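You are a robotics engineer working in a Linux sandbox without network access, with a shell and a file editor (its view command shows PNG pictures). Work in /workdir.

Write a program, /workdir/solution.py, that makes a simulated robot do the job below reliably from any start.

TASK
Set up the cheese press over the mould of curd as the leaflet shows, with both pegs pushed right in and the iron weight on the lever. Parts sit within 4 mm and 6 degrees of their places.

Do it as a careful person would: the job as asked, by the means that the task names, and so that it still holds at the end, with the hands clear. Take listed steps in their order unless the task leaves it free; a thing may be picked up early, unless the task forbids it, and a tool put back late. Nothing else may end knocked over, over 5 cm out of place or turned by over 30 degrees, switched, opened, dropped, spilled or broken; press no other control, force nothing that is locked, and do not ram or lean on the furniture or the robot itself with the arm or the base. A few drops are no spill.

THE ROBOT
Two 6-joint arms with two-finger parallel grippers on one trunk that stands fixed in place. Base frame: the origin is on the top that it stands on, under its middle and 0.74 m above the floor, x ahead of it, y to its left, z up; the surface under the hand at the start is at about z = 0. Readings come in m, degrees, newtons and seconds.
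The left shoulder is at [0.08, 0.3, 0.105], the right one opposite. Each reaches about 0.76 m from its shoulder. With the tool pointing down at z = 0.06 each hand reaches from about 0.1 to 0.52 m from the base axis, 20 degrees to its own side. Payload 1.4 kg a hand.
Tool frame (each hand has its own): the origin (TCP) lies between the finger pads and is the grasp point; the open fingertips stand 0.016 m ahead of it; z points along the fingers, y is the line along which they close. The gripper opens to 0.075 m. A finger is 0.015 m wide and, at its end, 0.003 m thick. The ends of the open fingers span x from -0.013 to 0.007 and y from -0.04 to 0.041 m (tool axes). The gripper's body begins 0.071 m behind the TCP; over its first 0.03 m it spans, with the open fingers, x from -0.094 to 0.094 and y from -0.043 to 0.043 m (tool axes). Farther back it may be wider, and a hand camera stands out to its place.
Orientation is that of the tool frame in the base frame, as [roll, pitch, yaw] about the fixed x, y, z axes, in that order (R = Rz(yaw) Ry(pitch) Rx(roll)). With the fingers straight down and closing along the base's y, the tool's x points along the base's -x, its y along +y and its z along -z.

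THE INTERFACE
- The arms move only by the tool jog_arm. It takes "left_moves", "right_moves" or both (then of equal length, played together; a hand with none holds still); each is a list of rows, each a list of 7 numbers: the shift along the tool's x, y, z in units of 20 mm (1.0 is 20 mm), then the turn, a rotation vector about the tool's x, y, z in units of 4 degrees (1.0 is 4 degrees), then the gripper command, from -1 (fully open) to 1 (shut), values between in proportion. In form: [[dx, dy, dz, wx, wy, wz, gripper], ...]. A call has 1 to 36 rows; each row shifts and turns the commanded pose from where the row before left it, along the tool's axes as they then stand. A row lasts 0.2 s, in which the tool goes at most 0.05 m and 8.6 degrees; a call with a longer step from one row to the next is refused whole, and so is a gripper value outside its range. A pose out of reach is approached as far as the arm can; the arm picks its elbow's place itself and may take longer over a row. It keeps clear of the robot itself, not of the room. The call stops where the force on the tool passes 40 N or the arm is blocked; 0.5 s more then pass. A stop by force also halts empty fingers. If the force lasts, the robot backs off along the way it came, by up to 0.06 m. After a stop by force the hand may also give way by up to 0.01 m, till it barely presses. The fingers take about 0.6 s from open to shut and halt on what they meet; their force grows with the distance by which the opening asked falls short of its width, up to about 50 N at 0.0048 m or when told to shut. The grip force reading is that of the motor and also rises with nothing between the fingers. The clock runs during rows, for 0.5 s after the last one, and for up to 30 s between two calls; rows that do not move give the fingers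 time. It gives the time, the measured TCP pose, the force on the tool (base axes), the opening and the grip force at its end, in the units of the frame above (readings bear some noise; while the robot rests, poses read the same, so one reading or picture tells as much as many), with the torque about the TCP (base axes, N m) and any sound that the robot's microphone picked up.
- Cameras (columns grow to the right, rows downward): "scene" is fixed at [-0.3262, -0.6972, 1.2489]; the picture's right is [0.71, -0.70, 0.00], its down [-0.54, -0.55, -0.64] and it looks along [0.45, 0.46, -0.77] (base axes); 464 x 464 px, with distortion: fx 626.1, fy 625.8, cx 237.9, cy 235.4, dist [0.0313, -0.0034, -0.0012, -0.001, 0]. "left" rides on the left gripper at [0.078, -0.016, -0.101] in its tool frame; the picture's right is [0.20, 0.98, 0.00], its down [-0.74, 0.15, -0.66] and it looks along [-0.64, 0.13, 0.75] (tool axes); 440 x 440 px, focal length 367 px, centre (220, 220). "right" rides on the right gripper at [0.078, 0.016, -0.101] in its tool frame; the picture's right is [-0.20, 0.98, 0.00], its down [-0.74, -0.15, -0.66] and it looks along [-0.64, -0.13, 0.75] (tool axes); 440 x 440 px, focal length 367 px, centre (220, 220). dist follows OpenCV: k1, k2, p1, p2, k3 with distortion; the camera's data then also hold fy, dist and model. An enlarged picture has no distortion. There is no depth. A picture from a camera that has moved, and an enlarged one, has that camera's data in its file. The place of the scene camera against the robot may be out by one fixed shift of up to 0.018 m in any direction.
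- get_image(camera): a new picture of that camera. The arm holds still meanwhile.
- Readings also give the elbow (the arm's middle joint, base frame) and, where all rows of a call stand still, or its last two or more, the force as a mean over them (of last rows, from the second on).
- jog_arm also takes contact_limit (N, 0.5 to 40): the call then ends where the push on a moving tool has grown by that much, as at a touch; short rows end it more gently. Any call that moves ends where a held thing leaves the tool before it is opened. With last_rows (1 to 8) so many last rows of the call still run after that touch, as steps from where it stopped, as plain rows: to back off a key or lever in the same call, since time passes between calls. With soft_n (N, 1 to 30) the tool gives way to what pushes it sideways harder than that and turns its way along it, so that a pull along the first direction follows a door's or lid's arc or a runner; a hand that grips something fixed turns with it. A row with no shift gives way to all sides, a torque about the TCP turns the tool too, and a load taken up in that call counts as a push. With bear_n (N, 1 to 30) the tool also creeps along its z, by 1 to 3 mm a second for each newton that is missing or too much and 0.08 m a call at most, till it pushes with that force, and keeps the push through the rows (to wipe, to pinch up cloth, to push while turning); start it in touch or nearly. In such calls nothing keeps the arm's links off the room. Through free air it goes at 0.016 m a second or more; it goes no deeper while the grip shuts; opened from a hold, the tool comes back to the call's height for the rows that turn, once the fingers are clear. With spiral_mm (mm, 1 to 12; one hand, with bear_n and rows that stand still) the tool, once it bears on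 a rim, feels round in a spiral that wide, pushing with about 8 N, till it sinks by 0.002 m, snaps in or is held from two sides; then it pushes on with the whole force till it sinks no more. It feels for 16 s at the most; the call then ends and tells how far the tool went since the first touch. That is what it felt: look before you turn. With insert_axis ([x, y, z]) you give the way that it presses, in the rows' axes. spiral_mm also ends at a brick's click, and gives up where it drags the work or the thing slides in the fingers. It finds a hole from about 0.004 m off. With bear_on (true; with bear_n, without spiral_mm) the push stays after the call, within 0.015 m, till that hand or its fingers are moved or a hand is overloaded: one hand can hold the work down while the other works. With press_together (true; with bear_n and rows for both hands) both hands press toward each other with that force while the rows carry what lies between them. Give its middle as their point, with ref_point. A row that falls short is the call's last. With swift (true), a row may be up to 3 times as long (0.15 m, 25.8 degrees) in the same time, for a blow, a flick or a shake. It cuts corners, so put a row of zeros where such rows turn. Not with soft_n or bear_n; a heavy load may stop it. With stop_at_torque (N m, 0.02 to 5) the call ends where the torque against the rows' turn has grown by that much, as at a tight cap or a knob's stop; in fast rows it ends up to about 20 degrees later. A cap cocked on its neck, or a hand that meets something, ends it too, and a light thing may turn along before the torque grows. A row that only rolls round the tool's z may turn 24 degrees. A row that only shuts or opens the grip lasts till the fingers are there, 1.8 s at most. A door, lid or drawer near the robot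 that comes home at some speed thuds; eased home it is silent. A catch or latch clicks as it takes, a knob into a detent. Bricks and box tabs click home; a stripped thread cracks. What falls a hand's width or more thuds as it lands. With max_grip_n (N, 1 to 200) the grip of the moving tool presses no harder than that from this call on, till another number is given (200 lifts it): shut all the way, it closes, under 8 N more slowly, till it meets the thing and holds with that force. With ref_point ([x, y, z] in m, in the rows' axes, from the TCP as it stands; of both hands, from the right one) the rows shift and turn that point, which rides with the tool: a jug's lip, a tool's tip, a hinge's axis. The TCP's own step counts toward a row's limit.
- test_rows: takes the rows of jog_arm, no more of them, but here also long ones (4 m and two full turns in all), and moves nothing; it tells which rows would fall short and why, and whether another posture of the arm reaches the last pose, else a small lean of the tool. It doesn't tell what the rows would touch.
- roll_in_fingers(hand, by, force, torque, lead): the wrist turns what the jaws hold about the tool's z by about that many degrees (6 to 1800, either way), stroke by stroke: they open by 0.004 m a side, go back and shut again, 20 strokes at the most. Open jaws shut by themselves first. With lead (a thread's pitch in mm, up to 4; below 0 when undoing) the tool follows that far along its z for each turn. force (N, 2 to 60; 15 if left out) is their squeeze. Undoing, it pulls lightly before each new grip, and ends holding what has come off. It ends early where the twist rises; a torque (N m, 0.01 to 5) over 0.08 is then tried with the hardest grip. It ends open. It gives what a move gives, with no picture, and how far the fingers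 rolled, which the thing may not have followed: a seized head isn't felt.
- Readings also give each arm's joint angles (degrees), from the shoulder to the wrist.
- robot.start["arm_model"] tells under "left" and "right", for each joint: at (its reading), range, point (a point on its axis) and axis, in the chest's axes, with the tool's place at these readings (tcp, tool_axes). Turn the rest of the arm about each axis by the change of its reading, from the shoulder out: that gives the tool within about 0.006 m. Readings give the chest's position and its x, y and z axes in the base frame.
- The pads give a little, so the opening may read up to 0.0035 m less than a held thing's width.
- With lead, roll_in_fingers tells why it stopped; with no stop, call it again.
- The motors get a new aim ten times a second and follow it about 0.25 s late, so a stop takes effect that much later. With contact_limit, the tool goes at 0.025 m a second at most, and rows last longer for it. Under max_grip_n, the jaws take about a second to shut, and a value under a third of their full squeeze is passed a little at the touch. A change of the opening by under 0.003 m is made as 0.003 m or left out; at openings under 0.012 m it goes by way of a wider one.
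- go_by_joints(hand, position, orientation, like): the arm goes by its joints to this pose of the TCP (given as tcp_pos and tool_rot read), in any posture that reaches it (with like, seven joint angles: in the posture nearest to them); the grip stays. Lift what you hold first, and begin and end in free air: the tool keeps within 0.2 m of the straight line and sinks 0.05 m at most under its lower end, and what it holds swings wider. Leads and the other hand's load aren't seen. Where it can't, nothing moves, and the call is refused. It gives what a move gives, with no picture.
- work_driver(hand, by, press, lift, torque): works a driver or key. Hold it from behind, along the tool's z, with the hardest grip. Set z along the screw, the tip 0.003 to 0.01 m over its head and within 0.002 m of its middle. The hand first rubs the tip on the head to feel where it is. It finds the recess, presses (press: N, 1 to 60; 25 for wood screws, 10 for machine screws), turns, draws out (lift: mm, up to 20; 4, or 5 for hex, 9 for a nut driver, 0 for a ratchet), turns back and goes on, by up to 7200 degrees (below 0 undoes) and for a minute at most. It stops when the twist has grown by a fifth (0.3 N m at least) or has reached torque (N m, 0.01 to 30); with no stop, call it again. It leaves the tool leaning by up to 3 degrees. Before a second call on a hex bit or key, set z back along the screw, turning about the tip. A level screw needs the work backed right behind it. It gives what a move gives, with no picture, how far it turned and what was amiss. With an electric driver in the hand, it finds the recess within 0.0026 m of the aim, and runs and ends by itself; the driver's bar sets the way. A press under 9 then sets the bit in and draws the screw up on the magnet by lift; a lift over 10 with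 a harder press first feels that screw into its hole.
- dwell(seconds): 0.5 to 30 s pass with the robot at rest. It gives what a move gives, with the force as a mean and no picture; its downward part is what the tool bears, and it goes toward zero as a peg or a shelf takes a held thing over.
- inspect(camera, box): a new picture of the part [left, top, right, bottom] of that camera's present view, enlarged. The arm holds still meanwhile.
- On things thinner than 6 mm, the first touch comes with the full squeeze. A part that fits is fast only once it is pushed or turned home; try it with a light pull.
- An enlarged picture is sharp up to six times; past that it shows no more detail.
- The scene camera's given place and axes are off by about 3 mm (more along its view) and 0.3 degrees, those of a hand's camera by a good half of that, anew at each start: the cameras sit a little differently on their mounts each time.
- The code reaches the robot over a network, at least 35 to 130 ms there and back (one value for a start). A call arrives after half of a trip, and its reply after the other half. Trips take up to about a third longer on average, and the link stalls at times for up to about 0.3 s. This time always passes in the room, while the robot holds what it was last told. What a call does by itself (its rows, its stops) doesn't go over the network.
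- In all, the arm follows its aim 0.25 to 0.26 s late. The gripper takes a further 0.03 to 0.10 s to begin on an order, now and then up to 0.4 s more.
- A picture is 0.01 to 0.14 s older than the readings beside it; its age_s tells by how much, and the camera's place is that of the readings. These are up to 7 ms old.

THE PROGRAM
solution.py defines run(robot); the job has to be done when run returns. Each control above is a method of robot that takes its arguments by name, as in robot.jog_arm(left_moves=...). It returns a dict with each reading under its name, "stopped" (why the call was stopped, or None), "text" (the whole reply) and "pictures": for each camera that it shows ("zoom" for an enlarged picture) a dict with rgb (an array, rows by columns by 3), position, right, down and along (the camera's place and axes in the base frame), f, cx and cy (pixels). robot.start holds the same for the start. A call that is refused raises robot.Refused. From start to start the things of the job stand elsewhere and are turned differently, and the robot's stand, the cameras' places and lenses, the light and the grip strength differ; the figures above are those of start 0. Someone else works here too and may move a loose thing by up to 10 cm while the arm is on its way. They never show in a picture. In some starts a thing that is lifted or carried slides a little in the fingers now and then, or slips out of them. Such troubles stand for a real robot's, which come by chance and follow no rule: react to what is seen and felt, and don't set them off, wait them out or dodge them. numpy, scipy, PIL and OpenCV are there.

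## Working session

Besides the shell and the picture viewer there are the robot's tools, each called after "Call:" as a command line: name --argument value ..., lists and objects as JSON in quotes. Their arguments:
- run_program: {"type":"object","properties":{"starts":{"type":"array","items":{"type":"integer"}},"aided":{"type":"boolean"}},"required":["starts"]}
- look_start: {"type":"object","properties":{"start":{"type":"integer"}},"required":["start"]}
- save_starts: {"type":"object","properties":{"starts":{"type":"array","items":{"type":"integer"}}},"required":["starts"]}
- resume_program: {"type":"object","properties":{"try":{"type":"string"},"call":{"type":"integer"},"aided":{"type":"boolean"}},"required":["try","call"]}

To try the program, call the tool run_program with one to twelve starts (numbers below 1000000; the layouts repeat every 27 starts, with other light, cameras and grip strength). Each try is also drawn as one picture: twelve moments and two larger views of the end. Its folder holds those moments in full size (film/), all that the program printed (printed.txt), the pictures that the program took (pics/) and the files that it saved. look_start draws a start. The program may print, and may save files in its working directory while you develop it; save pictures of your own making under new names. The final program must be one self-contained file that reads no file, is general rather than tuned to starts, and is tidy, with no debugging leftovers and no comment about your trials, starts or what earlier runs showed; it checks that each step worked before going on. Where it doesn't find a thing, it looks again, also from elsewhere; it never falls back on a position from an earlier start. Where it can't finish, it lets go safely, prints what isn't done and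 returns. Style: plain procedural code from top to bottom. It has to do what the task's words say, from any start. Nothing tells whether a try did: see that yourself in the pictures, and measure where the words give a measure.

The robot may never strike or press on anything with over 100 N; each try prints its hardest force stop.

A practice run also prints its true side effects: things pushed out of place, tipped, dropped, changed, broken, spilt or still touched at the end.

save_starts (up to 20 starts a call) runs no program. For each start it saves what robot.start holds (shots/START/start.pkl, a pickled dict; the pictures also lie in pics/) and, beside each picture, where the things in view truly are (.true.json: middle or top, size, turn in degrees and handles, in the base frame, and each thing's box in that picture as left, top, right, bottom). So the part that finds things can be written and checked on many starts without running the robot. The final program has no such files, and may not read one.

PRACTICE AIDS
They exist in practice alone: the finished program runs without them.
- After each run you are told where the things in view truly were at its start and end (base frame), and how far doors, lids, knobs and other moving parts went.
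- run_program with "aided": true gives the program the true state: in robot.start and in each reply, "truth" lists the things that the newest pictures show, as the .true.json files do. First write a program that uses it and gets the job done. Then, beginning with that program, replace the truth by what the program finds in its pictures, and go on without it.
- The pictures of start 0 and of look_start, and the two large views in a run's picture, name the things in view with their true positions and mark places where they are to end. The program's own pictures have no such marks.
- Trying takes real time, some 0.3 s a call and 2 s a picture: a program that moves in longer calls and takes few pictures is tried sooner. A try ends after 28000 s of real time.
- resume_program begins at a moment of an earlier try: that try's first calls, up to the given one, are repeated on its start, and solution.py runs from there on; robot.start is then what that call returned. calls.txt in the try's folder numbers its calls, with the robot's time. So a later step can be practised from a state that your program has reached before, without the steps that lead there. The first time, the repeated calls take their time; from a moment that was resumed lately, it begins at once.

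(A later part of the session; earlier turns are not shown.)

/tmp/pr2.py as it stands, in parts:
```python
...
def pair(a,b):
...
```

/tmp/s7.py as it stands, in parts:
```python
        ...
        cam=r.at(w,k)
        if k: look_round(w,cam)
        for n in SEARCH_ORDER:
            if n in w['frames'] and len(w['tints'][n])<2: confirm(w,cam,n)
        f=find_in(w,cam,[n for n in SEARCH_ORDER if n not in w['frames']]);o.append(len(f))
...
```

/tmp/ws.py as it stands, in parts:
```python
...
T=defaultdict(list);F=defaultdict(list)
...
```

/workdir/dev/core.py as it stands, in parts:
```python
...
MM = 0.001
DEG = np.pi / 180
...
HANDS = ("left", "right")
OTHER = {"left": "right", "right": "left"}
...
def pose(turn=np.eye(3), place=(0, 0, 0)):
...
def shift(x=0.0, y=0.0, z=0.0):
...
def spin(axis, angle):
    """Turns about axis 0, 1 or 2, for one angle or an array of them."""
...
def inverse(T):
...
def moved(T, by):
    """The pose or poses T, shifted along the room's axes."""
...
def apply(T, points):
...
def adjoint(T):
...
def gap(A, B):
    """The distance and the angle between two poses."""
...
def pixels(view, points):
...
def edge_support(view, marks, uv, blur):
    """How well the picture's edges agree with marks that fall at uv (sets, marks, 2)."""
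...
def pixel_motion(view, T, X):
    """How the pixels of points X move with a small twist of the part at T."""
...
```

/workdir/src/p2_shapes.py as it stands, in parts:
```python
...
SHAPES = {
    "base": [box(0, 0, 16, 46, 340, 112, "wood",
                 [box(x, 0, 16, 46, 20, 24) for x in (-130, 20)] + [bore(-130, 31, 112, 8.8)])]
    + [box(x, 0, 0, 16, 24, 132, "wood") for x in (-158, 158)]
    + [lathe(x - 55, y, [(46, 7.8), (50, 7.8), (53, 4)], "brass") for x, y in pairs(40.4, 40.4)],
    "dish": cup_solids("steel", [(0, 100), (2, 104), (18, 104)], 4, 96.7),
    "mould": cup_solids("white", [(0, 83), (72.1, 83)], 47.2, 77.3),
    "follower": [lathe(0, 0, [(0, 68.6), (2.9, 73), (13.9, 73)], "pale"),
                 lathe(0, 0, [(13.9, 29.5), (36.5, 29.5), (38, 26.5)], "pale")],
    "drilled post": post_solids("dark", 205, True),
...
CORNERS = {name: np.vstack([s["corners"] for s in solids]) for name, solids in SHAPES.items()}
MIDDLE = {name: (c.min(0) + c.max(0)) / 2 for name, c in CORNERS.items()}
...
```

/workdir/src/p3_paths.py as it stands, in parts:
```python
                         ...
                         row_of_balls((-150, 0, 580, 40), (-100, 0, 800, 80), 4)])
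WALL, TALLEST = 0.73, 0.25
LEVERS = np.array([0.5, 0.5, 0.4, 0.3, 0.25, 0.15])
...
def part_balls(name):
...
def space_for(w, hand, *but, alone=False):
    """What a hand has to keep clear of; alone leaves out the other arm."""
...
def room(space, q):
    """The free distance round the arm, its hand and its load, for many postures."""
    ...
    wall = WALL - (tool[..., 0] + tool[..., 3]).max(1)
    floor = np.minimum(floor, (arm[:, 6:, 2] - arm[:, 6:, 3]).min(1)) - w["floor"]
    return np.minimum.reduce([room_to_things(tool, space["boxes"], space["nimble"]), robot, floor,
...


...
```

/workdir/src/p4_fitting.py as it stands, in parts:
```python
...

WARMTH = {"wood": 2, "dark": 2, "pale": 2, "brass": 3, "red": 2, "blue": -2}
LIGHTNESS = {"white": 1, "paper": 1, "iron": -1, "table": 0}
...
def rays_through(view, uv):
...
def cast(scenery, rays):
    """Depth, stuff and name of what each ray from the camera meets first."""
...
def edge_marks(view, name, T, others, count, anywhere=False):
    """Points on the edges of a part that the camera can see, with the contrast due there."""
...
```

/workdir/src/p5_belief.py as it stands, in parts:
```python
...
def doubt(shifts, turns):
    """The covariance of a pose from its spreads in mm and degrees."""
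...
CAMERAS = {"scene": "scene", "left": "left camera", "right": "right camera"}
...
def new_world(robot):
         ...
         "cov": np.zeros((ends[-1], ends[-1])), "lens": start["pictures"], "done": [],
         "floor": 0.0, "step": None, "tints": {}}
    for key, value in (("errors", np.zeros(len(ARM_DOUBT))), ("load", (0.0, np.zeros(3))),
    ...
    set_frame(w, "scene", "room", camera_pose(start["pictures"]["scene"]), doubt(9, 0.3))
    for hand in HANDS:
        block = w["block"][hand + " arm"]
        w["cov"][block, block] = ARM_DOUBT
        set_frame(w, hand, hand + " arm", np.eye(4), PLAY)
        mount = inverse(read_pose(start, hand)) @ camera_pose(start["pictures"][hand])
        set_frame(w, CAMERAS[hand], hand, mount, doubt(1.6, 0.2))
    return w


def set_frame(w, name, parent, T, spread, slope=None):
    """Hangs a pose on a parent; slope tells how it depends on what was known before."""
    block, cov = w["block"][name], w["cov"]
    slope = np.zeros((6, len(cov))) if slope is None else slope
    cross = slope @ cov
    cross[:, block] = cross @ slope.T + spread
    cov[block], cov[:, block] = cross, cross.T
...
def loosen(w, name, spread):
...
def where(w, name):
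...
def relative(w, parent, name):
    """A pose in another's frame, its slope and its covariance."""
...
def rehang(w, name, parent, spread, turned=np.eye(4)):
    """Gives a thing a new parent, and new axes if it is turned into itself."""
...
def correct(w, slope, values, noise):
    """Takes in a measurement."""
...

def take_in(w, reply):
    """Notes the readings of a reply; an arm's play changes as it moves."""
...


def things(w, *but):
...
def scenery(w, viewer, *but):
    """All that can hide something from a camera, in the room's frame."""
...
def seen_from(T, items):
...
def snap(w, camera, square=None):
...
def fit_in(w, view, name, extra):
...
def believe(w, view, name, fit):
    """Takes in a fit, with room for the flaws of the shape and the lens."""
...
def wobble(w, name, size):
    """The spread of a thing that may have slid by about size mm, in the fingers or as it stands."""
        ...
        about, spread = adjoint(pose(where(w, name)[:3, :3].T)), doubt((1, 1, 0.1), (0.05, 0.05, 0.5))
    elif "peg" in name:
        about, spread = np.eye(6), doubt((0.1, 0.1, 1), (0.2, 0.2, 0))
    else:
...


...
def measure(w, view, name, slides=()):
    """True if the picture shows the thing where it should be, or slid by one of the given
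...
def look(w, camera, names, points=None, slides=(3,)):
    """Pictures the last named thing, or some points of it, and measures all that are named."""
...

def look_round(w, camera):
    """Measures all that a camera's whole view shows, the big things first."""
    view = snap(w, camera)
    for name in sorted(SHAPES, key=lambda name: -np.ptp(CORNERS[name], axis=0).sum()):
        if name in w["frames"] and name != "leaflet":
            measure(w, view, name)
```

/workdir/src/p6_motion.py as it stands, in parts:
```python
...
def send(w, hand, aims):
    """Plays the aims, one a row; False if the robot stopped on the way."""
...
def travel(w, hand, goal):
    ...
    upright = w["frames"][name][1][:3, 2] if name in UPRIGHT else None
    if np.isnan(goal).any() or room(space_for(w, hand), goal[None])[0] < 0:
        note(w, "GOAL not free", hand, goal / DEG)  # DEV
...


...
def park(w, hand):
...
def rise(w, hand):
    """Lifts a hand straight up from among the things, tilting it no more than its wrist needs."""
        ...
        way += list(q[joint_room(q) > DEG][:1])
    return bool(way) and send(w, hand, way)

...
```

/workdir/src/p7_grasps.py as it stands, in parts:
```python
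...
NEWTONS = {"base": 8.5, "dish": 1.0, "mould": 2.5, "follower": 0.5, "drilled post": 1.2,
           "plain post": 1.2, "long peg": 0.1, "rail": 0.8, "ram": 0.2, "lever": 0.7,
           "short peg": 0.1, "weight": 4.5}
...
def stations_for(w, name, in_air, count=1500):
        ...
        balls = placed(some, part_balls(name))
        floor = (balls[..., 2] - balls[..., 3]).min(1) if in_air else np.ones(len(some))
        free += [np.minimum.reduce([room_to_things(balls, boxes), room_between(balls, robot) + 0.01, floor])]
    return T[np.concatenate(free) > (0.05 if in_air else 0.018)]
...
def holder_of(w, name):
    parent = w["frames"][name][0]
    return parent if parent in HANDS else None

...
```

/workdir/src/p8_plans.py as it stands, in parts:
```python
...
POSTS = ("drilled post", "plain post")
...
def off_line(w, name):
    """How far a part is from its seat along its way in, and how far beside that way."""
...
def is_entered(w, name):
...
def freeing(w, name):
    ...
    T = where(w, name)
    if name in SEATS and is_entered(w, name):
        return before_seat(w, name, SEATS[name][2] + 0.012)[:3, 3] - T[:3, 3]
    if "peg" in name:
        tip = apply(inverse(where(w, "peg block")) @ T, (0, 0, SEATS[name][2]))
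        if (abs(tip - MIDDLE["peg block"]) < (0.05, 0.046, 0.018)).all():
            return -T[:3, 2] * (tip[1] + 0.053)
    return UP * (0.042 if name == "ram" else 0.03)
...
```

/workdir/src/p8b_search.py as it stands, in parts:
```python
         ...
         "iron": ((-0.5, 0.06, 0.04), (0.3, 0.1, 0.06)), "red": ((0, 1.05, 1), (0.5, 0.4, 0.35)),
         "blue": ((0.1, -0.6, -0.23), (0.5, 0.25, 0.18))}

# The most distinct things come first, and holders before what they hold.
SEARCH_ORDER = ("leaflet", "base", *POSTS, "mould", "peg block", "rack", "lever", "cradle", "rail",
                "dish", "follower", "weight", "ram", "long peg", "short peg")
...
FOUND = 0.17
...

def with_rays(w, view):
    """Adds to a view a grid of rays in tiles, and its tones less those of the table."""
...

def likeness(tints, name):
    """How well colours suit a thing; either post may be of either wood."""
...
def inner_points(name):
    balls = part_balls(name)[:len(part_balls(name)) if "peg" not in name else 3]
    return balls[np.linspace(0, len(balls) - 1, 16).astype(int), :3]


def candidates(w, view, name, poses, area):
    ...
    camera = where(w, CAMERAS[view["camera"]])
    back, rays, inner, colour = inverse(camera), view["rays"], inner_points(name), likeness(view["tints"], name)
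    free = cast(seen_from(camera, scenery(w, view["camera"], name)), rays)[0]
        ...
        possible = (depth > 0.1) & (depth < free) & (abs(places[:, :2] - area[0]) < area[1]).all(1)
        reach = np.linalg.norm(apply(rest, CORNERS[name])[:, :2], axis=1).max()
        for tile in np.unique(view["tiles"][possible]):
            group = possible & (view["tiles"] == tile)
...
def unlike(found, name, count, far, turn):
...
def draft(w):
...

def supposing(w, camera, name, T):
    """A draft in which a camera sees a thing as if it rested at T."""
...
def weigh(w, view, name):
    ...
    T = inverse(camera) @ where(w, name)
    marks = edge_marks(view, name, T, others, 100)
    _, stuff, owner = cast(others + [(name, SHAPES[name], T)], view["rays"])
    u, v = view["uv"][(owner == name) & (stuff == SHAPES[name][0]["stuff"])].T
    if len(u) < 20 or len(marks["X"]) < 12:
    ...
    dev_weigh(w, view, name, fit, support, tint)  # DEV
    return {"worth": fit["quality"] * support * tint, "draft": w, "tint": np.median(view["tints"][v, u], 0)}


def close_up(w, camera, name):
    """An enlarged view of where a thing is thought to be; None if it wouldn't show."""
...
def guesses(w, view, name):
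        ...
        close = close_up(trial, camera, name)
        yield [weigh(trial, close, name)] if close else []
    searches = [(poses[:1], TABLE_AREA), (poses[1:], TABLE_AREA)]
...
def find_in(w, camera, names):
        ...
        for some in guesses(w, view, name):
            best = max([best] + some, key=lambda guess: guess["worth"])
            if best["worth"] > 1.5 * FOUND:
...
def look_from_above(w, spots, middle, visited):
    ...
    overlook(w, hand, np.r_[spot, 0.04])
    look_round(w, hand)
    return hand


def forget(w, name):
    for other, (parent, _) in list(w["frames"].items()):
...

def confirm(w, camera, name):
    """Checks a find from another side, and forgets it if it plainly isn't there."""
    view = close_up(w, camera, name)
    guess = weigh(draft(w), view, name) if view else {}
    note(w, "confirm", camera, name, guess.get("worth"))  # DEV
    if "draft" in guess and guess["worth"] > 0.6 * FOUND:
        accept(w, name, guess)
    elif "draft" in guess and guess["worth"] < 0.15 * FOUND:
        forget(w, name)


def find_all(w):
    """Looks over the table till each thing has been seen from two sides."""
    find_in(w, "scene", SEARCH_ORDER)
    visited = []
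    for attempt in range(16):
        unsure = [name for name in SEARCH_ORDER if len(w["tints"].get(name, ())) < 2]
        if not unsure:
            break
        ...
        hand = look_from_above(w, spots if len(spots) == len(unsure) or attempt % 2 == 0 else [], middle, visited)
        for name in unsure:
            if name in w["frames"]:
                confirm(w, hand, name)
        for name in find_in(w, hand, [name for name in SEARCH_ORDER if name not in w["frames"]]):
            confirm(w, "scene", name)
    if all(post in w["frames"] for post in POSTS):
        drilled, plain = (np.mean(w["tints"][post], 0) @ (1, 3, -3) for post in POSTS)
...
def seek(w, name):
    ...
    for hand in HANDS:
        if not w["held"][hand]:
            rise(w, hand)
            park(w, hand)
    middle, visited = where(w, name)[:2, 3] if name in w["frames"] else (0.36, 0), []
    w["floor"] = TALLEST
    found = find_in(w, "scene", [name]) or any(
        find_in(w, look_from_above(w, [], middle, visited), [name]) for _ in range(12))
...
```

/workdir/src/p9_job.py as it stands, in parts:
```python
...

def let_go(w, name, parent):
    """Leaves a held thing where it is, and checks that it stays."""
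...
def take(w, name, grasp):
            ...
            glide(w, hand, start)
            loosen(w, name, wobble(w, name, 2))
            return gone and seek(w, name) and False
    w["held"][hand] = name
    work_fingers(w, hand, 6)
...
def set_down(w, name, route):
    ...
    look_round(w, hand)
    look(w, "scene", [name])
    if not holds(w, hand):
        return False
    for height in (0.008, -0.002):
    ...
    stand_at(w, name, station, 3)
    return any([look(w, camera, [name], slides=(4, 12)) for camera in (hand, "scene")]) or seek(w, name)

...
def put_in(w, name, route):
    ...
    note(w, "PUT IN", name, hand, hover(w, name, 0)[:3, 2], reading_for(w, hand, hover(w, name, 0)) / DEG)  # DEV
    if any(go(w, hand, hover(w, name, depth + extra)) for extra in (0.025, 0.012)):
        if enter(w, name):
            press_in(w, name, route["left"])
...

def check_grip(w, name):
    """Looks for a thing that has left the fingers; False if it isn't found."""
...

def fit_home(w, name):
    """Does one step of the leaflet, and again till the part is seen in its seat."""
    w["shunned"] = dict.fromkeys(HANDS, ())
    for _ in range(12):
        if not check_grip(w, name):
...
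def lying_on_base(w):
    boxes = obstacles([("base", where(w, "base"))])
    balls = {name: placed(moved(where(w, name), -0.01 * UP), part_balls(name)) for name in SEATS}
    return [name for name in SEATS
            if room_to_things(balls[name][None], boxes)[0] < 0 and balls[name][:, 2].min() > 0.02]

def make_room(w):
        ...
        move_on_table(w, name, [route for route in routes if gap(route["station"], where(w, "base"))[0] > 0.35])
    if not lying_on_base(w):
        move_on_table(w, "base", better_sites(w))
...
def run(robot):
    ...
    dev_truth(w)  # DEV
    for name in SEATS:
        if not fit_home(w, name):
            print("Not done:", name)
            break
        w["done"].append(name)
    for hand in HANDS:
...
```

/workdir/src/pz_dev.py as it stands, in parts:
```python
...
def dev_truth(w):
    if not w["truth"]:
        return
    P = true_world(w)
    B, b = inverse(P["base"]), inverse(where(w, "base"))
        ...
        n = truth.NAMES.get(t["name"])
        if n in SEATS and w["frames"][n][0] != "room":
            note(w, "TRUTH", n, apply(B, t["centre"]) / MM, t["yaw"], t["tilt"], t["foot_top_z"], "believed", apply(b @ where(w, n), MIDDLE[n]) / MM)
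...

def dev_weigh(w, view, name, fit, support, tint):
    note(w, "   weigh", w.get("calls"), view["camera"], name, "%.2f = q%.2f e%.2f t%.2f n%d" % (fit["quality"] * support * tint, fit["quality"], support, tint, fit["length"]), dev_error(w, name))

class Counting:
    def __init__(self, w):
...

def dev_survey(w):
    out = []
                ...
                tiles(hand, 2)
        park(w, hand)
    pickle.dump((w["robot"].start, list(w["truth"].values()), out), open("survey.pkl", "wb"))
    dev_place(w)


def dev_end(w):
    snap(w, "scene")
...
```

```bash
cd /workdir; export OMP_NUM_THREADS=1 OPENBLAS_NUM_THREADS=1; python3 - <<'E'
import sys;sys.path.insert(0,'tools')
from edit import sub,cut
F='p8b_search.py'
cut(F,'def with_rays','def likeness','''def pixel_grid(view, step):
    return np.mgrid[2:view["size"] - 2:step, 2:view["size"] - 2:step].reshape(2, -1).T


def tinted(w, view):
    """Adds to a view its tones less those of the table."""
    camera, uv = where(w, CAMERAS[view["camera"]]), pixel_grid(view, 8)
    rays = rays_through(view, uv)
    depth, stuff, _ = cast(seen_from(camera, scenery(w, view["camera"])), rays)
    off_middle = np.linalg.norm(apply(camera, rays * depth[:, None]) - (0.35, 0, 0), axis=1)
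    u, v = uv[np.argsort(off_middle + 9 * (stuff != "table"))[:sum(stuff == "table") * 2 // 3 + 1]].T
    table = np.median(view["tones"][v, u], 0)
    return dict(view, tints=view["tones"] - np.clip(table, (0, -0.1, -0.05), (9, 0.22, 0.11)))


''')
sub(F,'with_rays(','tinted(',0)
cut(F,'    back, rays, inner, colour','        reach = np','''    back, inner, colour = inverse(camera), inner_points(name), likeness(view["tints"], name)
    known = seen_from(camera, scenery(w, view["camera"], name))
    grid = pixel_grid(view, 2)
    spread = 9 + int(view["f"] / 50)
    grid = grid[cv2.dilate(cv2.blur(colour, (3, 3)), np.ones((spread, spread)))[grid[:, 1], grid[:, 0]] > 0.5]
    rays, tiles = rays_through(view, grid), grid * 5 // view["size"] @ (1, 5)
    found = []
    for rest in poses:
        depth = (apply(rest, MIDDLE[name])[2] - camera[2, 3]) / np.minimum(rays @ camera[2, :3], -1e-3)
        places = apply(camera, rays * depth[:, None]) * [1, 1, 0]
        possible = (depth > 0.1) & (abs(places[:, :2] - area[0]) < area[1]).all(1)
        possible[possible] = depth[possible] < cast(known, rays[possible])[0]
''')
sub(F,'view["tiles"]','tiles',0)
sub(F,'''    _, stuff, owner = cast(others + [(name, SHAPES[name], T)], view["rays"])
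    u, v = view["uv"][(owner''','''    uv = pixel_grid(view, 5)
    _, stuff, owner = cast(others + [(name, SHAPES[name], T)], rays_through(view, uv))
    u, v = uv[(owner''')
sub(F,'''    marks = edge_marks(view, name, T, others, 100)
''','''    marks = edge_marks(view, name, T, others, 100)
    marks = {key: value[marks["outline"]] for key, value in marks.items()}
''')
sub(F,'''"draft": w, "tint"''','''"draft": w, "length": fit["length"],
            "tint"''')
cut(F,'def confirm','def find_all','''def confirm(w, camera, name):
    """Checks a find from another side, and forgets it if it isn't there."""
    view, drafts = close_up(w, camera, name), [draft(w)]
    if view is None:
        return
    if name == "base":
        drafts.append(draft(w))
        rehang(drafts[1], name, "room", doubt(1, 0.2), spin(2, np.pi))
    guess = max(((weigh(trial, view, name), share) for trial, share in zip(drafts, (1, 0.92))),
                key=lambda pair: pair[0]["worth"] * pair[1])[0]
    note(w, "confirm", camera, name, guess.get("worth"))  # DEV
    if guess["worth"] > 0.7 * FOUND:
        accept(w, name, guess)
    elif guess.get("length", 0) > 500 and guess["worth"] < 0.4 * FOUND and len(w["tints"][name]) < 2:
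        forget(w, name)


''')
sub(F,'''        if not w["held"][hand]:
            rise(w, hand)
            park(w, hand)
''','''        if not w["held"][hand]:
            rise(w, hand)
            park(w, hand)
''')
sub(F,'''    if all(post in w["frames"] for post in POSTS):''','''    sideways = np.concatenate([apply(T, CORNERS[name])[:, 1] for name, T in things(w)] + [[0]])
    w["span"] = sideways.min(), sideways.max()
    if all(post in w["frames"] for post in POSTS):''')
sub('p2_shapes.py','''(13.9, 73)], "pale"),''','''(13.9, 73)], "cream"),''')
sub('p2_shapes.py','''(38, 26.5)], "pale")]''','''(38, 26.5)], "cream")]''')
sub('p4_fitting.py','"pale": 2,','"pale": 2, "cream": 2,')
sub(F,'''"blue": ((0.1''','''"cream": ((0.6, 0.4, 0.11), (0.4, 0.17, 0.08)),
         "blue": ((0.1''')
sub('p5_belief.py','"step": None,','"span": (-1, 1), "astray": set(), "step": None,')
sub('p3_paths.py','''    floor = np.minimum(floor, (arm''','''    inside = np.minimum(tool[..., 1] - w["span"][0], w["span"][1] - tool[..., 1]) + BORDER
    wall = np.minimum(wall, (np.maximum(inside, tool[..., 2] - TALLEST) - tool[..., 3]).min(1))
    floor = np.minimum(floor, (arm''')
sub('p3_paths.py','WALL, TALLEST = 0.73, 0.25','WALL, TALLEST, BORDER = 0.73, 0.25, 0.22')
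sub('p7_grasps.py','''        floor = (balls[..., 2] - balls[..., 3]).min(1) if in_air else np.ones(len(some))
''','''        inside = np.minimum(balls[..., 1] - w["span"][0], w["span"][1] - balls[..., 1]) + 0.02
        floor = (balls[..., 2] - balls[..., 3] if in_air else inside).min(1)
''')
sub('p7_grasps.py','parent = w["frames"][name][0]\n    return parent','parent = w["frames"].get(name, "none")[0]\n    return parent')
sub('p7_grasps.py','''parent = w["frames"].get(name, "none")[0]''','''parent, _ = w["frames"].get(name, (None, None))''')
cut('p5_belief.py','def look_round',None,'''def look_round(w, camera):
    """Measures all that a camera's whole view shows, the big things first; tells what is amiss."""
    view = snap(w, camera)
    names = sorted((name for name, _ in things(w)), key=lambda name: -np.ptp(CORNERS[name], axis=0).sum())
    return [name for name in names if measure(w, view, name) is False]
''')
sub('p6_motion.py','''    if np.isnan(goal).any() or room(''','''    if name and not holds(w, hand):
        return False
    if np.isnan(goal).any() or room(''')
sub('p6_motion.py','''    return bool(way) and send(w, hand, way)''','''    free = room(space_for(w, hand), np.array([w["q"][hand]] + way))
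    way = way[:np.argmax(np.r_[free[1:] < min(free[0] - 0.002, 0.01), True])]
    return bool(way) and send(w, hand, way)''')
sub('p8_plans.py','''        tip = apply(inverse(where(w, "peg block")) @ T, (0, 0, SEATS[name][2]))
        if (abs(tip - MIDDLE["peg block"]) < (0.05, 0.046, 0.018)).all():
            return -T[:3, 2] * (tip[1] + 0.053)''','''        local = inverse(where(w, "peg block")) @ T
        tip = apply(local, (0, 0, SEATS[name][2]))
        if (abs(tip - MIDDLE["peg block"]) < (0.05, 0.046, 0.018)).all():
            return -T[:3, 2] * (tip[1] * np.sign(local[1, 2]) + 0.053)''')
sub('p8_plans.py','''    if "peg" in name:
        local''','''    if "peg" in name and "peg block" in w["frames"]:
        local''')
sub('p8_plans.py','if name in SEATS and is_entered(w, name):','if name == w["step"] and is_entered(w, name):')
J='p9_job.py'
cut(J,'def let_go','def take','''def sight(w, names, cameras, slides):
    """Looks at the last named thing with each camera; one that none of them sees is astray."""
    seen = any([look(w, camera, names, slides=slides) for camera in cameras])
    if not seen and not holder_of(w, names[-1]):
        w["astray"].add(names[-1])
    return seen


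def check_table(w, camera):
    """Looks round, and notes loose things that have been moved; False if there are any."""
    for name in look_round(w, camera):
        loose = name in NEWTONS and w["frames"][name][0] == "room"
        if loose and look(w, camera, [name], slides=(4, 12)) is False:
            sight(w, [name], {"scene", *HANDS} - {camera}, (4, 12))
    return not w["astray"]


def let_go(w, name, parent):
    """Leaves a held thing where it is, and checks that it stays."""
    hand = holder_of(w, name)
    rehang(w, name, parent, doubt(1, 1))
    if "peg" in name and is_entered(w, name):
        set_frame(w, name, parent, SEATS[name][1] @ shift(z=-off_line(w, name)[0]), doubt((0.4, 0.4, 2), 1))
    open_hand(w, hand)
    return sight(w, [parent, name], (hand, OTHER[hand], "scene"), (4, 12))


''')
sub(J,'''{"scene", *HANDS} - {camera}''','''[other for other in CAMERAS if other != camera]''')
sub(J,'''    look_round(w, hand)
    if not any(look(w, camera, [name], slides=(4,)) for camera in (hand, "scene")):
        return seek(w, name) and False
''','''    if not check_table(w, hand) or not (look(w, hand, [name], slides=(4,)) or sight(w, [name], ["scene"], (4,))):
        return False
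''')
sub(J,'''            loosen(w, name, wobble(w, name, 2))
            return gone and seek(w, name) and False''','''            loosen(w, name, wobble(w, name, 2))
            sight(w, [name], [hand], (4, 12))
            return False''')
sub(J,'''    return any([look(w, camera, [name], slides=(4, 12)) for camera in (hand, "scene")]) or seek(w, name)''','''    return sight(w, [name], (hand, "scene"), (4, 12))''')
sub(J,'''    look_round(w, hand)
    look(w, "scene", [name])
    if not holds(w, hand):
        return False''','''    look(w, "scene", [name])
    if not check_table(w, hand) or not holds(w, hand):
        return False''')
sub(J,'''for extra in (0.025, 0.012)):
        if enter''','''for extra in (0.025, 0.012)) and check_table(w, "scene"):
        if enter''')
cut(J,'def check_grip','def fit_home','''def keep_track(w, name):
    """Finds again whatever has left the fingers or been moved; False if the named thing is gone."""
    hand = holder_of(w, name)
    if hand and not holds(w, hand):
        note(w, "LOST", name)  # DEV
        rehang(w, name, "room", doubt(20, 20))
        open_hand(w, hand)
        w["astray"].add(name)
    check_table(w, "scene")
    astray, w["astray"] = w["astray"] | ({name} - set(w["frames"])), set()
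    return name not in [other for other in SEARCH_ORDER if other in astray and not seek(w, other)]


''')
sub(J,'check_grip(','keep_track(',0)
sub(J,'''    w["shunned"] = dict.fromkeys(HANDS, ())
''','''    w["step"], w["shunned"] = name, dict.fromkeys(HANDS, ())
''')
sub(J,'''part_balls(name)) for name in SEATS}
    return [name for name in SEATS
''','''part_balls(name))
             for name in SEATS if name in w["frames"]}
    return [name for name in balls
''')
sub(J,'''    if not lying_on_base(w):''','''    if not lying_on_base(w) and all(name in w["frames"] for name in SEATS):''')
sub(J,'''            look_round(w, hand)


def run''','''            look_round(w, hand)
            confirm(w, hand, name)


def run''')
cut(J,'    w["floor"] = TALLEST\n','    for hand in HANDS:\n        if w["held"]','''    for hand in HANDS:
        rise(w, hand)
    w["floor"] = TALLEST
    for hand in HANDS:
        park(w, hand)
    find_all(w)
    w["floor"] = 0.0
    if dev_found(w):  # DEV
        return  # DEV
    if keep_track(w, "base"):
        survey(w, "base")
        make_room(w)
        dev_truth(w)  # DEV
        w["done"] += itertools.takewhile(lambda name: fit_home(w, name), SEATS)
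''')
sub(J,'''        park(w, hand)
    dev_end''','''        park(w, hand)
    undone = [name for name in SEATS if name not in w["done"]]
    print("Not done: " + ", ".join(undone) if undone else "The press is set up.")
    dev_end''')
sub(J,'''        w["done"] += itertools.takewhile(lambda name: fit_home(w, name), SEATS)
''','''        for name in SEATS:
            if not fit_home(w, name):
                break
            w["done"].append(name)
''')
cut('pz_dev.py','def dev_survey','def dev_end','''def dev_found(w):
    for name in SEARCH_ORDER:
        note(w, "FOUND", name, len(w["tints"].get(name, ())), dev_error(w, name) if name in w["frames"] else "MISSING")
    return os.path.exists("/workdir/dev/DETECT_ONLY")


''')
sub('pz_dev.py','''    if not w["truth"]:
        return
''','''    if "cheese press base" not in w["truth"] or "base" not in w["frames"]:
        return
''')
sub('pz_dev.py','if n in SEATS and w["frames"][n][0] != "room":','if n in SEATS and n in w["frames"] and w["frames"][n][0] != "room":')
E
python3 tools/build.py dev; python3 /tmp/s7.py 0 & python3 /tmp/s7.py 1; wait; python3 /tmp/ws.py /tmp/find??.txt | cut -c1-170
```

```text
_start24 [14, 0, 0, 3, 0] 55s 89 missing ['follower'] [('plain post', 'WRONG 12mm 81d')]
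_start11 [6, 5, 2, 4, 0] 82s 131 missing ['follower', 'weight', 'long peg', 'short peg'] [('leaflet', 'WRONG 338mm 93d'), ('peg block', 'WRONG 421mm 56d'), ('rail', 'WRONG 484mm 109d')]
_start30 [15, 2, 2, 1, 0] 49s 85 missing ['cradle', 'follower'] []
_start31 [7, 4, 0, 4, 4] 89s 135 missing ['base', 'drilled post', 'plain post', 'dish', 'follower', 'ram', 'short peg'] [('mould', 'WRONG 62mm 2d'), ('peg block', 'WRONG 57mm 1d'), ('rack', 'WRONG 57mm 1d'), ('lever', 'WRONG 71mm 0d'), ('cradle', 'WRONG 62mm 0d'), ('rail', 'WRONG 57mm 1d'), ('weight', 'WRONG 64mm 2d'), ('long peg', 'WRONG 57mm 1d')]
_start33 [13, 1, 0, 2, 1] 37s 79 missing ['follower', 'long peg', 'short peg'] [('base', 'WRONG 1mm 180d')]
_start41 [9, 0, 0, 3, 2] 79s 112 missing ['base', 'peg block', 'follower', 'weight', 'long peg', 'short peg'] [('ram', 'WRONG 466mm 90d')]
base      T .00 .02 .28 .30 .33 .36 .53 .54 .54 .56 .59 .61 med 0.53(0.79 0.96 0.70 1134) | F 0.13(0.36 0.51 0.72 810) 0.03(0.32 0.27 0.39 894)
drilled p T .11 .23 .41 .42 .46 .47 .47 .49 .51 .52 med 0.47(0.62 0.99 0.77 1692) | F 0.08(0.24 0.44 0.77 1818) 0.00(0.05 0.12 0.30 564)
plain pos T .18 .29 .32 .36 .38 .41 .49 .52 med 0.38(0.56 0.93 0.73 1561) | F 0.08(0.20 0.57 0.72 1138) 0.00(0.08 0.04 0.63 529)
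rack      T .22 .24 .28 .31 .37 .39 .39 .41 .42 .54 med 0.39(0.67 0.83 0.71 1956) | F 0.34(0.55 0.85 0.72 1488) 0.02(0.26 0.29 0.24 2226)
follower  T .00 .04 .05 .08 .08 .12 .12 .13 .13 .14 .15 .17 .25 med 0.12(0.36 0.51 0.66 1858) | F 0.02(0.16 0.39 0.25 1251) 0.02(0.12 0.36 0.36 1300)
weight    T -.04 .00 .01 .01 .01 .01 .01 .02 .02 .04 .05 .06 .11 .14 .19 .20 .22 .25 .27 .27 .33 .35 med 0.06(0.45 0.16 0.81 648) | F 0.40(0.73 0.94 0.58 1047) 0.04(0.16 
ram       T .03 .10 .11 .13 .14 .18 .19 .21 .23 .25 med 0.18(0.41 0.59 0.75 292) | F 0.21(0.40 0.78 0.69 816) 0.16(0.47 0.72 0.49 750)
long peg  T .05 .05 .31 .33 .40 .47 .49 med 0.33(0.59 0.78 0.71 222) | F 0.43(0.63 0.90 0.76 261) 0.04(0.17 0.30 0.71 1071)
short peg T -.00 .05 .10 .15 .35 .47 .52 med 0.15(0.39 0.56 0.69 306) | F 0.00(0.13 0.29 0.11 207) -0.00(0.00 -0.01 0.15 279)
mould     T .00 .00 -.00 .00 .01 .01 .05 .18 .32 .32 .33 .35 .37 .38 .40 .41 .41 .44 .48 .52 med 0.33(0.51 0.89 0.74 2298) | F 0.38(0.67 0.92 0.62 2154) 0.02(0.14 0.30 0.
lever     T .00 .01 .03 .03 .03 .17 .18 .19 .28 .28 .30 .31 .32 .36 .36 .39 .46 med 0.28(0.58 0.74 0.66 1200) | F 0.14(0.31 0.60 0.75 906) 0.03(0.28 0.21 0.53 1023)
cradle    T .00 .00 .01 .02 .05 .06 .17 .22 .22 .23 .24 .26 .26 .28 .34 .35 .38 med 0.22(0.51 0.75 0.57 1071) | F 0.26(0.56 0.77 0.59 796) 0.02(0.13 0.22 0.63 1278)
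dish      T .21 .30 .51 .63 .69 .70 .71 med 0.63(0.72 1.00 0.87 1044) | F 0.10(0.19 0.64 0.83 684) 0.06(0.21 0.72 0.38 543)
leaflet   T .14 .26 .27 .28 .34 .36 .41 .42 .43 .68 med 0.36(0.57 0.84 0.75 1242) | F 0.17(0.42 0.59 0.69 600) 0.04(0.16 0.32 0.77 399)
peg block T .01 .06 .10 .14 .24 .26 .28 .33 .34 .42 med 0.26(0.52 0.58 0.85 1119) | F 0.41(0.60 1.00 0.70 360) 0.30(0.58 0.65 0.81 849)
rail      T .20 .22 .25 .43 .44 .51 .52 med 0.43(0.70 0.89 0.69 1338) | F 0.46(0.71 0.81 0.80 1359) 0.29(0.62 0.77 0.60 1326)
```

```bash
cd /workdir; grep -v "weigh.* 0\.0[0-9] =\|weigh.* -0\.\|find.* 0 $" /tmp/find31.txt | awk '/weigh/{k=$5$6$7; if(k==last)next; last=k} {print}' | cut -c14-100 | head -60
```

```text
   weigh None scene leaflet 0.27 = q0.56 e0.68 t0.70 n1134 ok 3mm 0d
   weigh None scene leaflet 0.23 = q0.46 e0.70 t0.70 n1138 ok 4mm 0d
   weigh None scene leaflet 0.26 = q0.56 e0.66 t0.71 n1089 ok 25mm 0d
   weigh None scene leaflet 0.17 = q0.33 e0.73 t0.71 n1129 ok 5mm 0d
find scene leaflet 0.27 ok 3mm 0d
find scene base 0.03 WRONG 98mm 180d
   weigh None scene drilled post 0.51 = q0.70 e1.00 t0.73 n1300 ok 20mm 0d other
find scene drilled post 0.52 ok 20mm 0d other
   weigh None scene plain post 0.29 = q0.44 e0.85 t0.78 n706 ok 19mm 4d
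find scene plain post 0.29 ok 19mm 4d
   weigh None scene mould 0.41 = q0.79 e0.98 t0.53 n1111 ok 17mm 2d
   weigh None scene mould 0.40 = q0.79 e0.97 t0.53 n1111 ok 17mm 1d
find scene mould 0.41 ok 17mm 2d
   weigh None scene peg block 0.10 = q0.52 e0.24 t0.78 n654 ok 20mm 0d
find scene peg block 0.1 ok 20mm 0d
   weigh None scene rack 0.37 = q0.67 e0.81 t0.67 n1074 ok 19mm 0d
   weigh None scene rack 0.34 = q0.62 e0.80 t0.67 n1092 ok 18mm 0d
   weigh None scene rack 0.36 = q0.66 e0.80 t0.67 n978 ok 19mm 0d
   weigh None scene rack 0.34 = q0.63 e0.80 t0.67 n1062 ok 18mm 0d
find scene rack 0.37 ok 19mm 0d
find scene lever 0.03 WRONG 383mm 160d
find scene cradle 0.01 WRONG 356mm 74d
   weigh None scene rail 0.19 = q0.48 e0.64 t0.60 n1395 ok 20mm 0d
   weigh None scene rail 0.13 = q0.35 e0.63 t0.60 n1408 ok 19mm 1d
   weigh None scene rail 0.25 = q0.61 e0.66 t0.61 n1084 ok 19mm 0d
find scene rail 0.25 ok 19mm 0d
find scene dish 0.06 WRONG 732mm 6d
   weigh None scene follower 0.10 = q0.29 e0.51 t0.64 n1401 ok 15mm 7d
   weigh None scene follower 0.13 = q0.37 e0.53 t0.64 n1422 ok 15mm 0d
   weigh None scene follower 0.11 = q0.34 e0.52 t0.65 n1425 ok 15mm 7d
   weigh None scene follower 0.13 = q0.37 e0.55 t0.64 n1422 ok 15mm 0d
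find scene follower 0.13 ok 15mm 0d
   weigh None scene weight 0.35 = q0.70 e0.73 t0.69 n646 ok 16mm 0d
find scene weight 0.35 ok 16mm 0d
   weigh None scene ram 0.13 = q0.25 e0.69 t0.76 n390 ok 19mm 2d
find scene ram 0.13 ok 19mm 2d
find scene long peg 0.07 WRONG 70mm 70d
   weigh None scene short peg 0.12 = q0.34 e0.49 t0.71 n333 WRONG 47mm 5d
find scene short peg 0.12 WRONG 47mm 8d
confirm left leaflet 0
confirm left mould 0.0
confirm left weight 0.0
   weigh None left base 0.54 = q0.73 e0.91 t0.81 n1104 ok 27mm 0d
   weigh None left base 0.49 = q0.64 e0.96 t0.80 n855 WRONG 29mm 180d
   weigh None left base 0.50 = q0.64 e0.98 t0.80 n868 WRONG 29mm 180d
   weigh None left base 0.32 = q0.44 e0.92 t0.80 n1278 ok 30mm 1d
find left base 0.54 ok 27mm 0d
   weigh None left mould 0.31 = q0.61 e1.00 t0.51 n2466 ok 25mm 3d
   weigh None left mould 0.32 = q0.62 e1.00 t0.51 n2460 ok 25mm 4d
find left mould 0.32 ok 25mm 4d
find left peg block 0.0 WRONG 391mm 90d
   weigh None left lever 0.21 = q0.54 e0.49 t0.77 n1161 WRONG 24mm 180d
   weigh None left lever 0.32 = q0.73 e0.57 t0.76 n945 ok 24mm 0d
   weigh None left lever 0.19 = q0.54 e0.47 t0.74 n1266 WRONG 36mm 180d
   weigh None left lever 0.23 = q0.66 e0.49 t0.71 n1023 ok 33mm 0d
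find left lever 0.32 ok 24mm 0d
   weigh None left cradle 0.22 = q0.46 e0.82 t0.59 n1014 ok 20mm 0d
   weigh None left cradle 0.21 = q0.41 e0.87 t0.60 n1165 ok 25mm 0d
   weigh None left cradle 0.12 = q0.29 e0.72 t0.57 n987 ok 33mm 0d
   weigh None left cradle 0.21 = q0.41 e0.88 t0.60 n1165 ok 24mm 0d
```

```bash
cd /workdir; export OMP_NUM_THREADS=1 OPENBLAS_NUM_THREADS=1; python3 - <<'E'
import sys;sys.path.insert(0,'tools')
from edit import sub,cut
F='p8b_search.py'
cut(F,'def supposing','def close_up','''def aimed(w, camera, name, T):
    """A draft in which a camera sees the middle of a thing where it would be at T."""
    w = draft(w)
    seen, slope, _ = relative(w, CAMERAS[camera], name)
    middle, wanted = (apply(U, MIDDLE[name]) for U in (seen, inverse(where(w, CAMERAS[camera])) @ T))
    rows = np.vstack([pixel_motion({"f": middle[2] / 0.004}, seen, middle[None])[0].T,
                      np.r_[0, 0, 0, T[2, :3]] / (6 * DEG)])
    correct(w, rows @ slope, (wanted * middle[2] / wanted[2] - middle) / 0.004, np.eye(3))
    return w


def supposing(w, camera, name, T):
    """A draft in which a thing is found anew at T."""
    w, about = draft(w), adjoint(pose(T[:3, :3].T))
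    set_frame(w, name, "room", T, about @ doubt((200, 200, 0.7), (0.2, 0.2, 30)) @ about.T)
    return aimed(w, camera, name, T)


def weigh(w, view, name, wanted=0.7):
    """Fits a thing in a draft, and tells how well its edges and its colour agree with a view.
    It counts for less if less than the wanted share of its outline shows."""
    fit = fit_in(w, view, name, 0)
    if not fit or fit["length"] < 150:
        return {"worth": 0}
    believe(w, view, name, fit)
    camera = where(w, CAMERAS[view["camera"]])
    others = seen_from(camera, scenery(w, view["camera"], name))
    T, uv = inverse(camera) @ where(w, name), pixel_grid(view, 5)
    shown, whole = ({key: value[marks["outline"]] for key, value in marks.items()} for marks in
                    (edge_marks(view, name, T, others, 100), edge_marks(view, name, T, [], 100, True)))
    _, stuff, owner = cast(others + [(name, SHAPES[name], T)], rays_through(view, uv))
    u, v = uv[(owner == name) & (stuff == SHAPES[name][0]["stuff"])].T
    if len(u) < 20 or len(shown["X"]) < 12:
        return {"worth": 0}
    support = edge_support(view, shown, pixels(view, shown["X"]), 2)
    tint = likeness(view["tints"][v, u], name).mean()
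    share = shown["length"].sum() / whole["length"].sum()
    worth = (fit["quality"] - 0.1 * max(fit["surprise"] - 3.5, 0)) * max(support, 0) * tint * min(share / wanted, 1)
    dev_weigh(w, view, name, fit, worth, support, tint, share)  # DEV
    return {"worth": worth, "draft": w, "share": share, "tint": np.median(view["tints"][v, u], 0)}


def best_of(guesses):
    return max(guesses, key=lambda guess: guess["worth"], default={"worth": 0})


''')
sub(F,'yield [weigh(trial, close, name)] if close else []','yield [weigh(trial, close, name, 0.15)] if close else []')
sub(F,'best = max([best] + some, key=lambda guess: guess["worth"])','best = best_of([best] + some)')
cut(F,'def confirm','def find_all','''def confirm(w, camera, name):
    """Checks a find from another side, and forgets a lone one that isn't there."""
    view, T = close_up(w, camera, name), where(w, name)
    if view is None:
        return
    middle, about = apply(T, MIDDLE[name]), adjoint(shift(*-MIDDLE[name]))[:3]
    blur = np.sqrt(np.trace(about @ relative(w, CAMERAS[camera], name)[2] @ about.T))
    drafts = [draft(w)]
    if blur > 0.012:
        found = candidates(w, view, name, [moved(T, -middle * [1, 1, 0])], (middle[:2], 2 * blur + 0.02))
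        found = [(score, U) for score, U in found if gap(T, U)[1] < 12 * DEG and score > 0.16]
        drafts = [aimed(w, camera, name, U) for U in unlike(found, name, 3, 0.015, np.inf)]
    for trial in drafts[:name == "base"]:
        drafts.append(draft(trial))
        rehang(drafts[-1], name, "room", doubt(1, 0.2), spin(2, np.pi))
    guess = best_of([weigh(trial, view, name, 0.5 if blur > 0.012 else 0.15) for trial in drafts])
    note(w, "confirm", camera, name, guess.get("worth"), blur / MM)  # DEV
    if guess["worth"] > FOUND * (1 if blur > 0.012 else 0.6):
        accept(w, name, guess)
    elif guess.get("share", 0) > 0.3 and guess["worth"] < 0.4 * FOUND and len(w["tints"][name]) < 2:
        forget(w, name)


''')
sub(F,'''        for name in unsure:
            if name in w["frames"]:
                confirm(w, hand, name)
''','')
sub(F,'''    look_round(w, hand)
    return hand''','''    for name in SEARCH_ORDER:
        if name in w["frames"] and name not in w["astray"] and not holder_of(w, name):
            confirm(w, hand, name)
    return hand''')
sub(F,'''SEARCH_ORDER = ("leaflet", "base", *POSTS, "mould", "peg block",''','''SEARCH_ORDER = ("base", "mould", "leaflet", *POSTS, "peg block",''')
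sub('p5_belief.py','for name, _ in things(w)), key','for name, _ in things(w, "leaflet")), key')
sub('p9_job.py','''    astray, w["astray"] = w["astray"] | ({name} - set(w["frames"])), set()
    return name not in [other for other in SEARCH_ORDER if other in astray and not seek(w, other)]''','''    w["astray"] |= {name} - set(w["frames"])
    gone = [other for other in SEARCH_ORDER if other in w["astray"] and not seek(w, other)]
    w["astray"].clear()
    return name not in gone''')
cut('pz_dev.py','def dev_weigh','class Counting','''def dev_weigh(w, view, name, fit, worth, support, tint, share):
    note(w, "   weigh", w.get("calls"), view["camera"], name, "%.2f = q%.2f e%.2f t%.2f n%d" % (worth, fit["quality"], support, tint, 100 * share), dev_error(w, name), "s%.1f" % fit["surprise"])


''')
E
python3 tools/build.py dev; sed -i "s/if k: look_round(w,cam)/pass/; s/ and len(w\['tints'\]\[n\])<2:/ and k:/" /tmp/s7.py;  python3 /tmp/s7.py 0 & python3 /tmp/s7.py 1; wait; python3 /tmp/ws.py /tmp/find??.txt | cut -c1-190
```

```text
_start24 [14, 0, 0, 3, 0] 52s 85 missing ['follower'] []
_start11 [6, 3, 2, 2, 2] 88s 131 missing ['follower', 'ram', 'short peg'] [('leaflet', 'WRONG 498mm 94d'), ('rail', 'WRONG 470mm 109d')]
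_start30 [15, 0, 0, 0, 0] 51s 76 missing ['follower'] []
_start31 [7, 3, 0, 3, 2] 95s 130 missing ['dish', 'follower', 'ram', 'short peg'] [('rail', 'WRONG 442mm 92d')]
_start33 [12, 1, 0, 2, 0] 46s 85 missing ['follower', 'ram'] [('base', 'WRONG 3mm 179d')]
_start41 [9, 0, 0, 0, 2] 83s 108 missing ['base', 'peg block', 'follower', 'weight', 'ram', 'long peg', 'short peg'] []
base      T .01 .02 .11 .28 .33 .35 .36 .43 .45 .50 .59 .60 .62 .62 med 0.43(0.69 0.87 0.71 50) | F 
drilled p T .25 .40 .42 .43 .46 .46 .50 .50 .51 .53 .55 med 0.46(0.67 0.99 0.69 100) | F 
plain pos T .24 .32 .38 .39 .41 .48 .49 .51 med 0.41(0.73 0.93 0.61 100) | F 
rack      T .23 .26 .28 .32 .35 .37 .37 .37 .39 .42 .45 .48 med 0.37(0.63 0.84 0.71 100) | F 0.00(0.11 0.07 0.26 100)
follower  T .04 .04 .06 .06 .07 .07 .11 .12 .13 .14 .16 .17 med 0.11(0.25 0.51 0.82 100) | F 0.02(0.18 0.31 0.46 62) 0.02(0.17 0.29 0.43 74)
weight    T .00 .00 .01 .01 .01 .01 .02 .02 .05 .07 .11 .15 .18 .22 .25 .26 .27 .28 .33 .35 .39 med 0.11(0.43 0.32 0.82 100) | F 0.04(0.17 0.41 0.60 100) 0.02(0.08 0.29 0.64 75)
ram       T .05 .05 .09 .10 .12 .12 .14 .15 .19 .21 .22 .23 .24 med 0.14(0.39 0.53 0.75 61) | F 0.15(0.32 0.82 0.59 66) 0.14(0.42 0.87 0.71 38)
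long peg  T .05 .05 .32 .36 .37 .45 .46 .48 .49 med 0.37(0.54 0.91 0.76 30) | F 0.03(0.22 0.39 0.35 73) 0.02(0.14 0.24 0.65 100)
short peg T .05 .10 .15 .35 .47 .53 med 0.35(0.60 0.94 0.61 51) | F 0.01(0.15 0.28 0.13 35) 0.00(0.14 0.31 0.10 30)
mould     T .31 .35 .38 .38 .39 .39 .40 .41 .44 .47 .48 .49 .51 .51 .52 .58 med 0.44(0.64 1.00 0.69 100) | F 0.01(0.11 0.18 0.53 100) 0.01(0.07 0.26 0.41 100)
lever     T .01 .17 .18 .19 .21 .26 .27 .28 .29 .30 .30 .36 .36 .37 .37 .45 .46 med 0.29(0.45 0.91 0.73 37) | F 0.13(0.31 0.60 0.75 67) 0.11(0.34 0.54 0.84 49)
cradle    T .05 .07 .16 .18 .19 .19 .22 .22 .22 .22 .23 .23 .24 .32 .33 .38 .39 med 0.22(0.45 0.82 0.60 53) | F 0.02(0.16 0.17 0.63 67) 0.02(0.10 0.23 0.70 76)
dish      T .29 .51 .58 .58 .64 .65 .70 .71 med 0.64(0.82 1.00 0.78 47) | F 0.08(0.19 0.61 0.84 56) 0.07(0.15 0.61 0.75 71)
peg block T .00 .09 .13 .15 .18 .19 .23 .28 .30 .32 .37 .40 med 0.23(0.45 0.69 0.75 26) | F 0.03(0.40 0.58 0.26 32) 0.03(0.23 0.37 0.35 70)
leaflet   T .22 .26 .27 .28 .29 .34 .39 .40 .41 .41 .48 .49 .53 .59 .62 .66 .78 med 0.41(0.73 0.81 0.70 71) | F 0.24(0.55 0.59 0.85 59) 0.09(0.52 0.40 0.74 40)
rail      T .14 .19 .21 .27 .35 .44 .54 med 0.27(0.75 0.85 0.69 42) | F 0.24(0.45 0.62 0.86 80) 0.23(0.53 0.84 0.51 69)
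```

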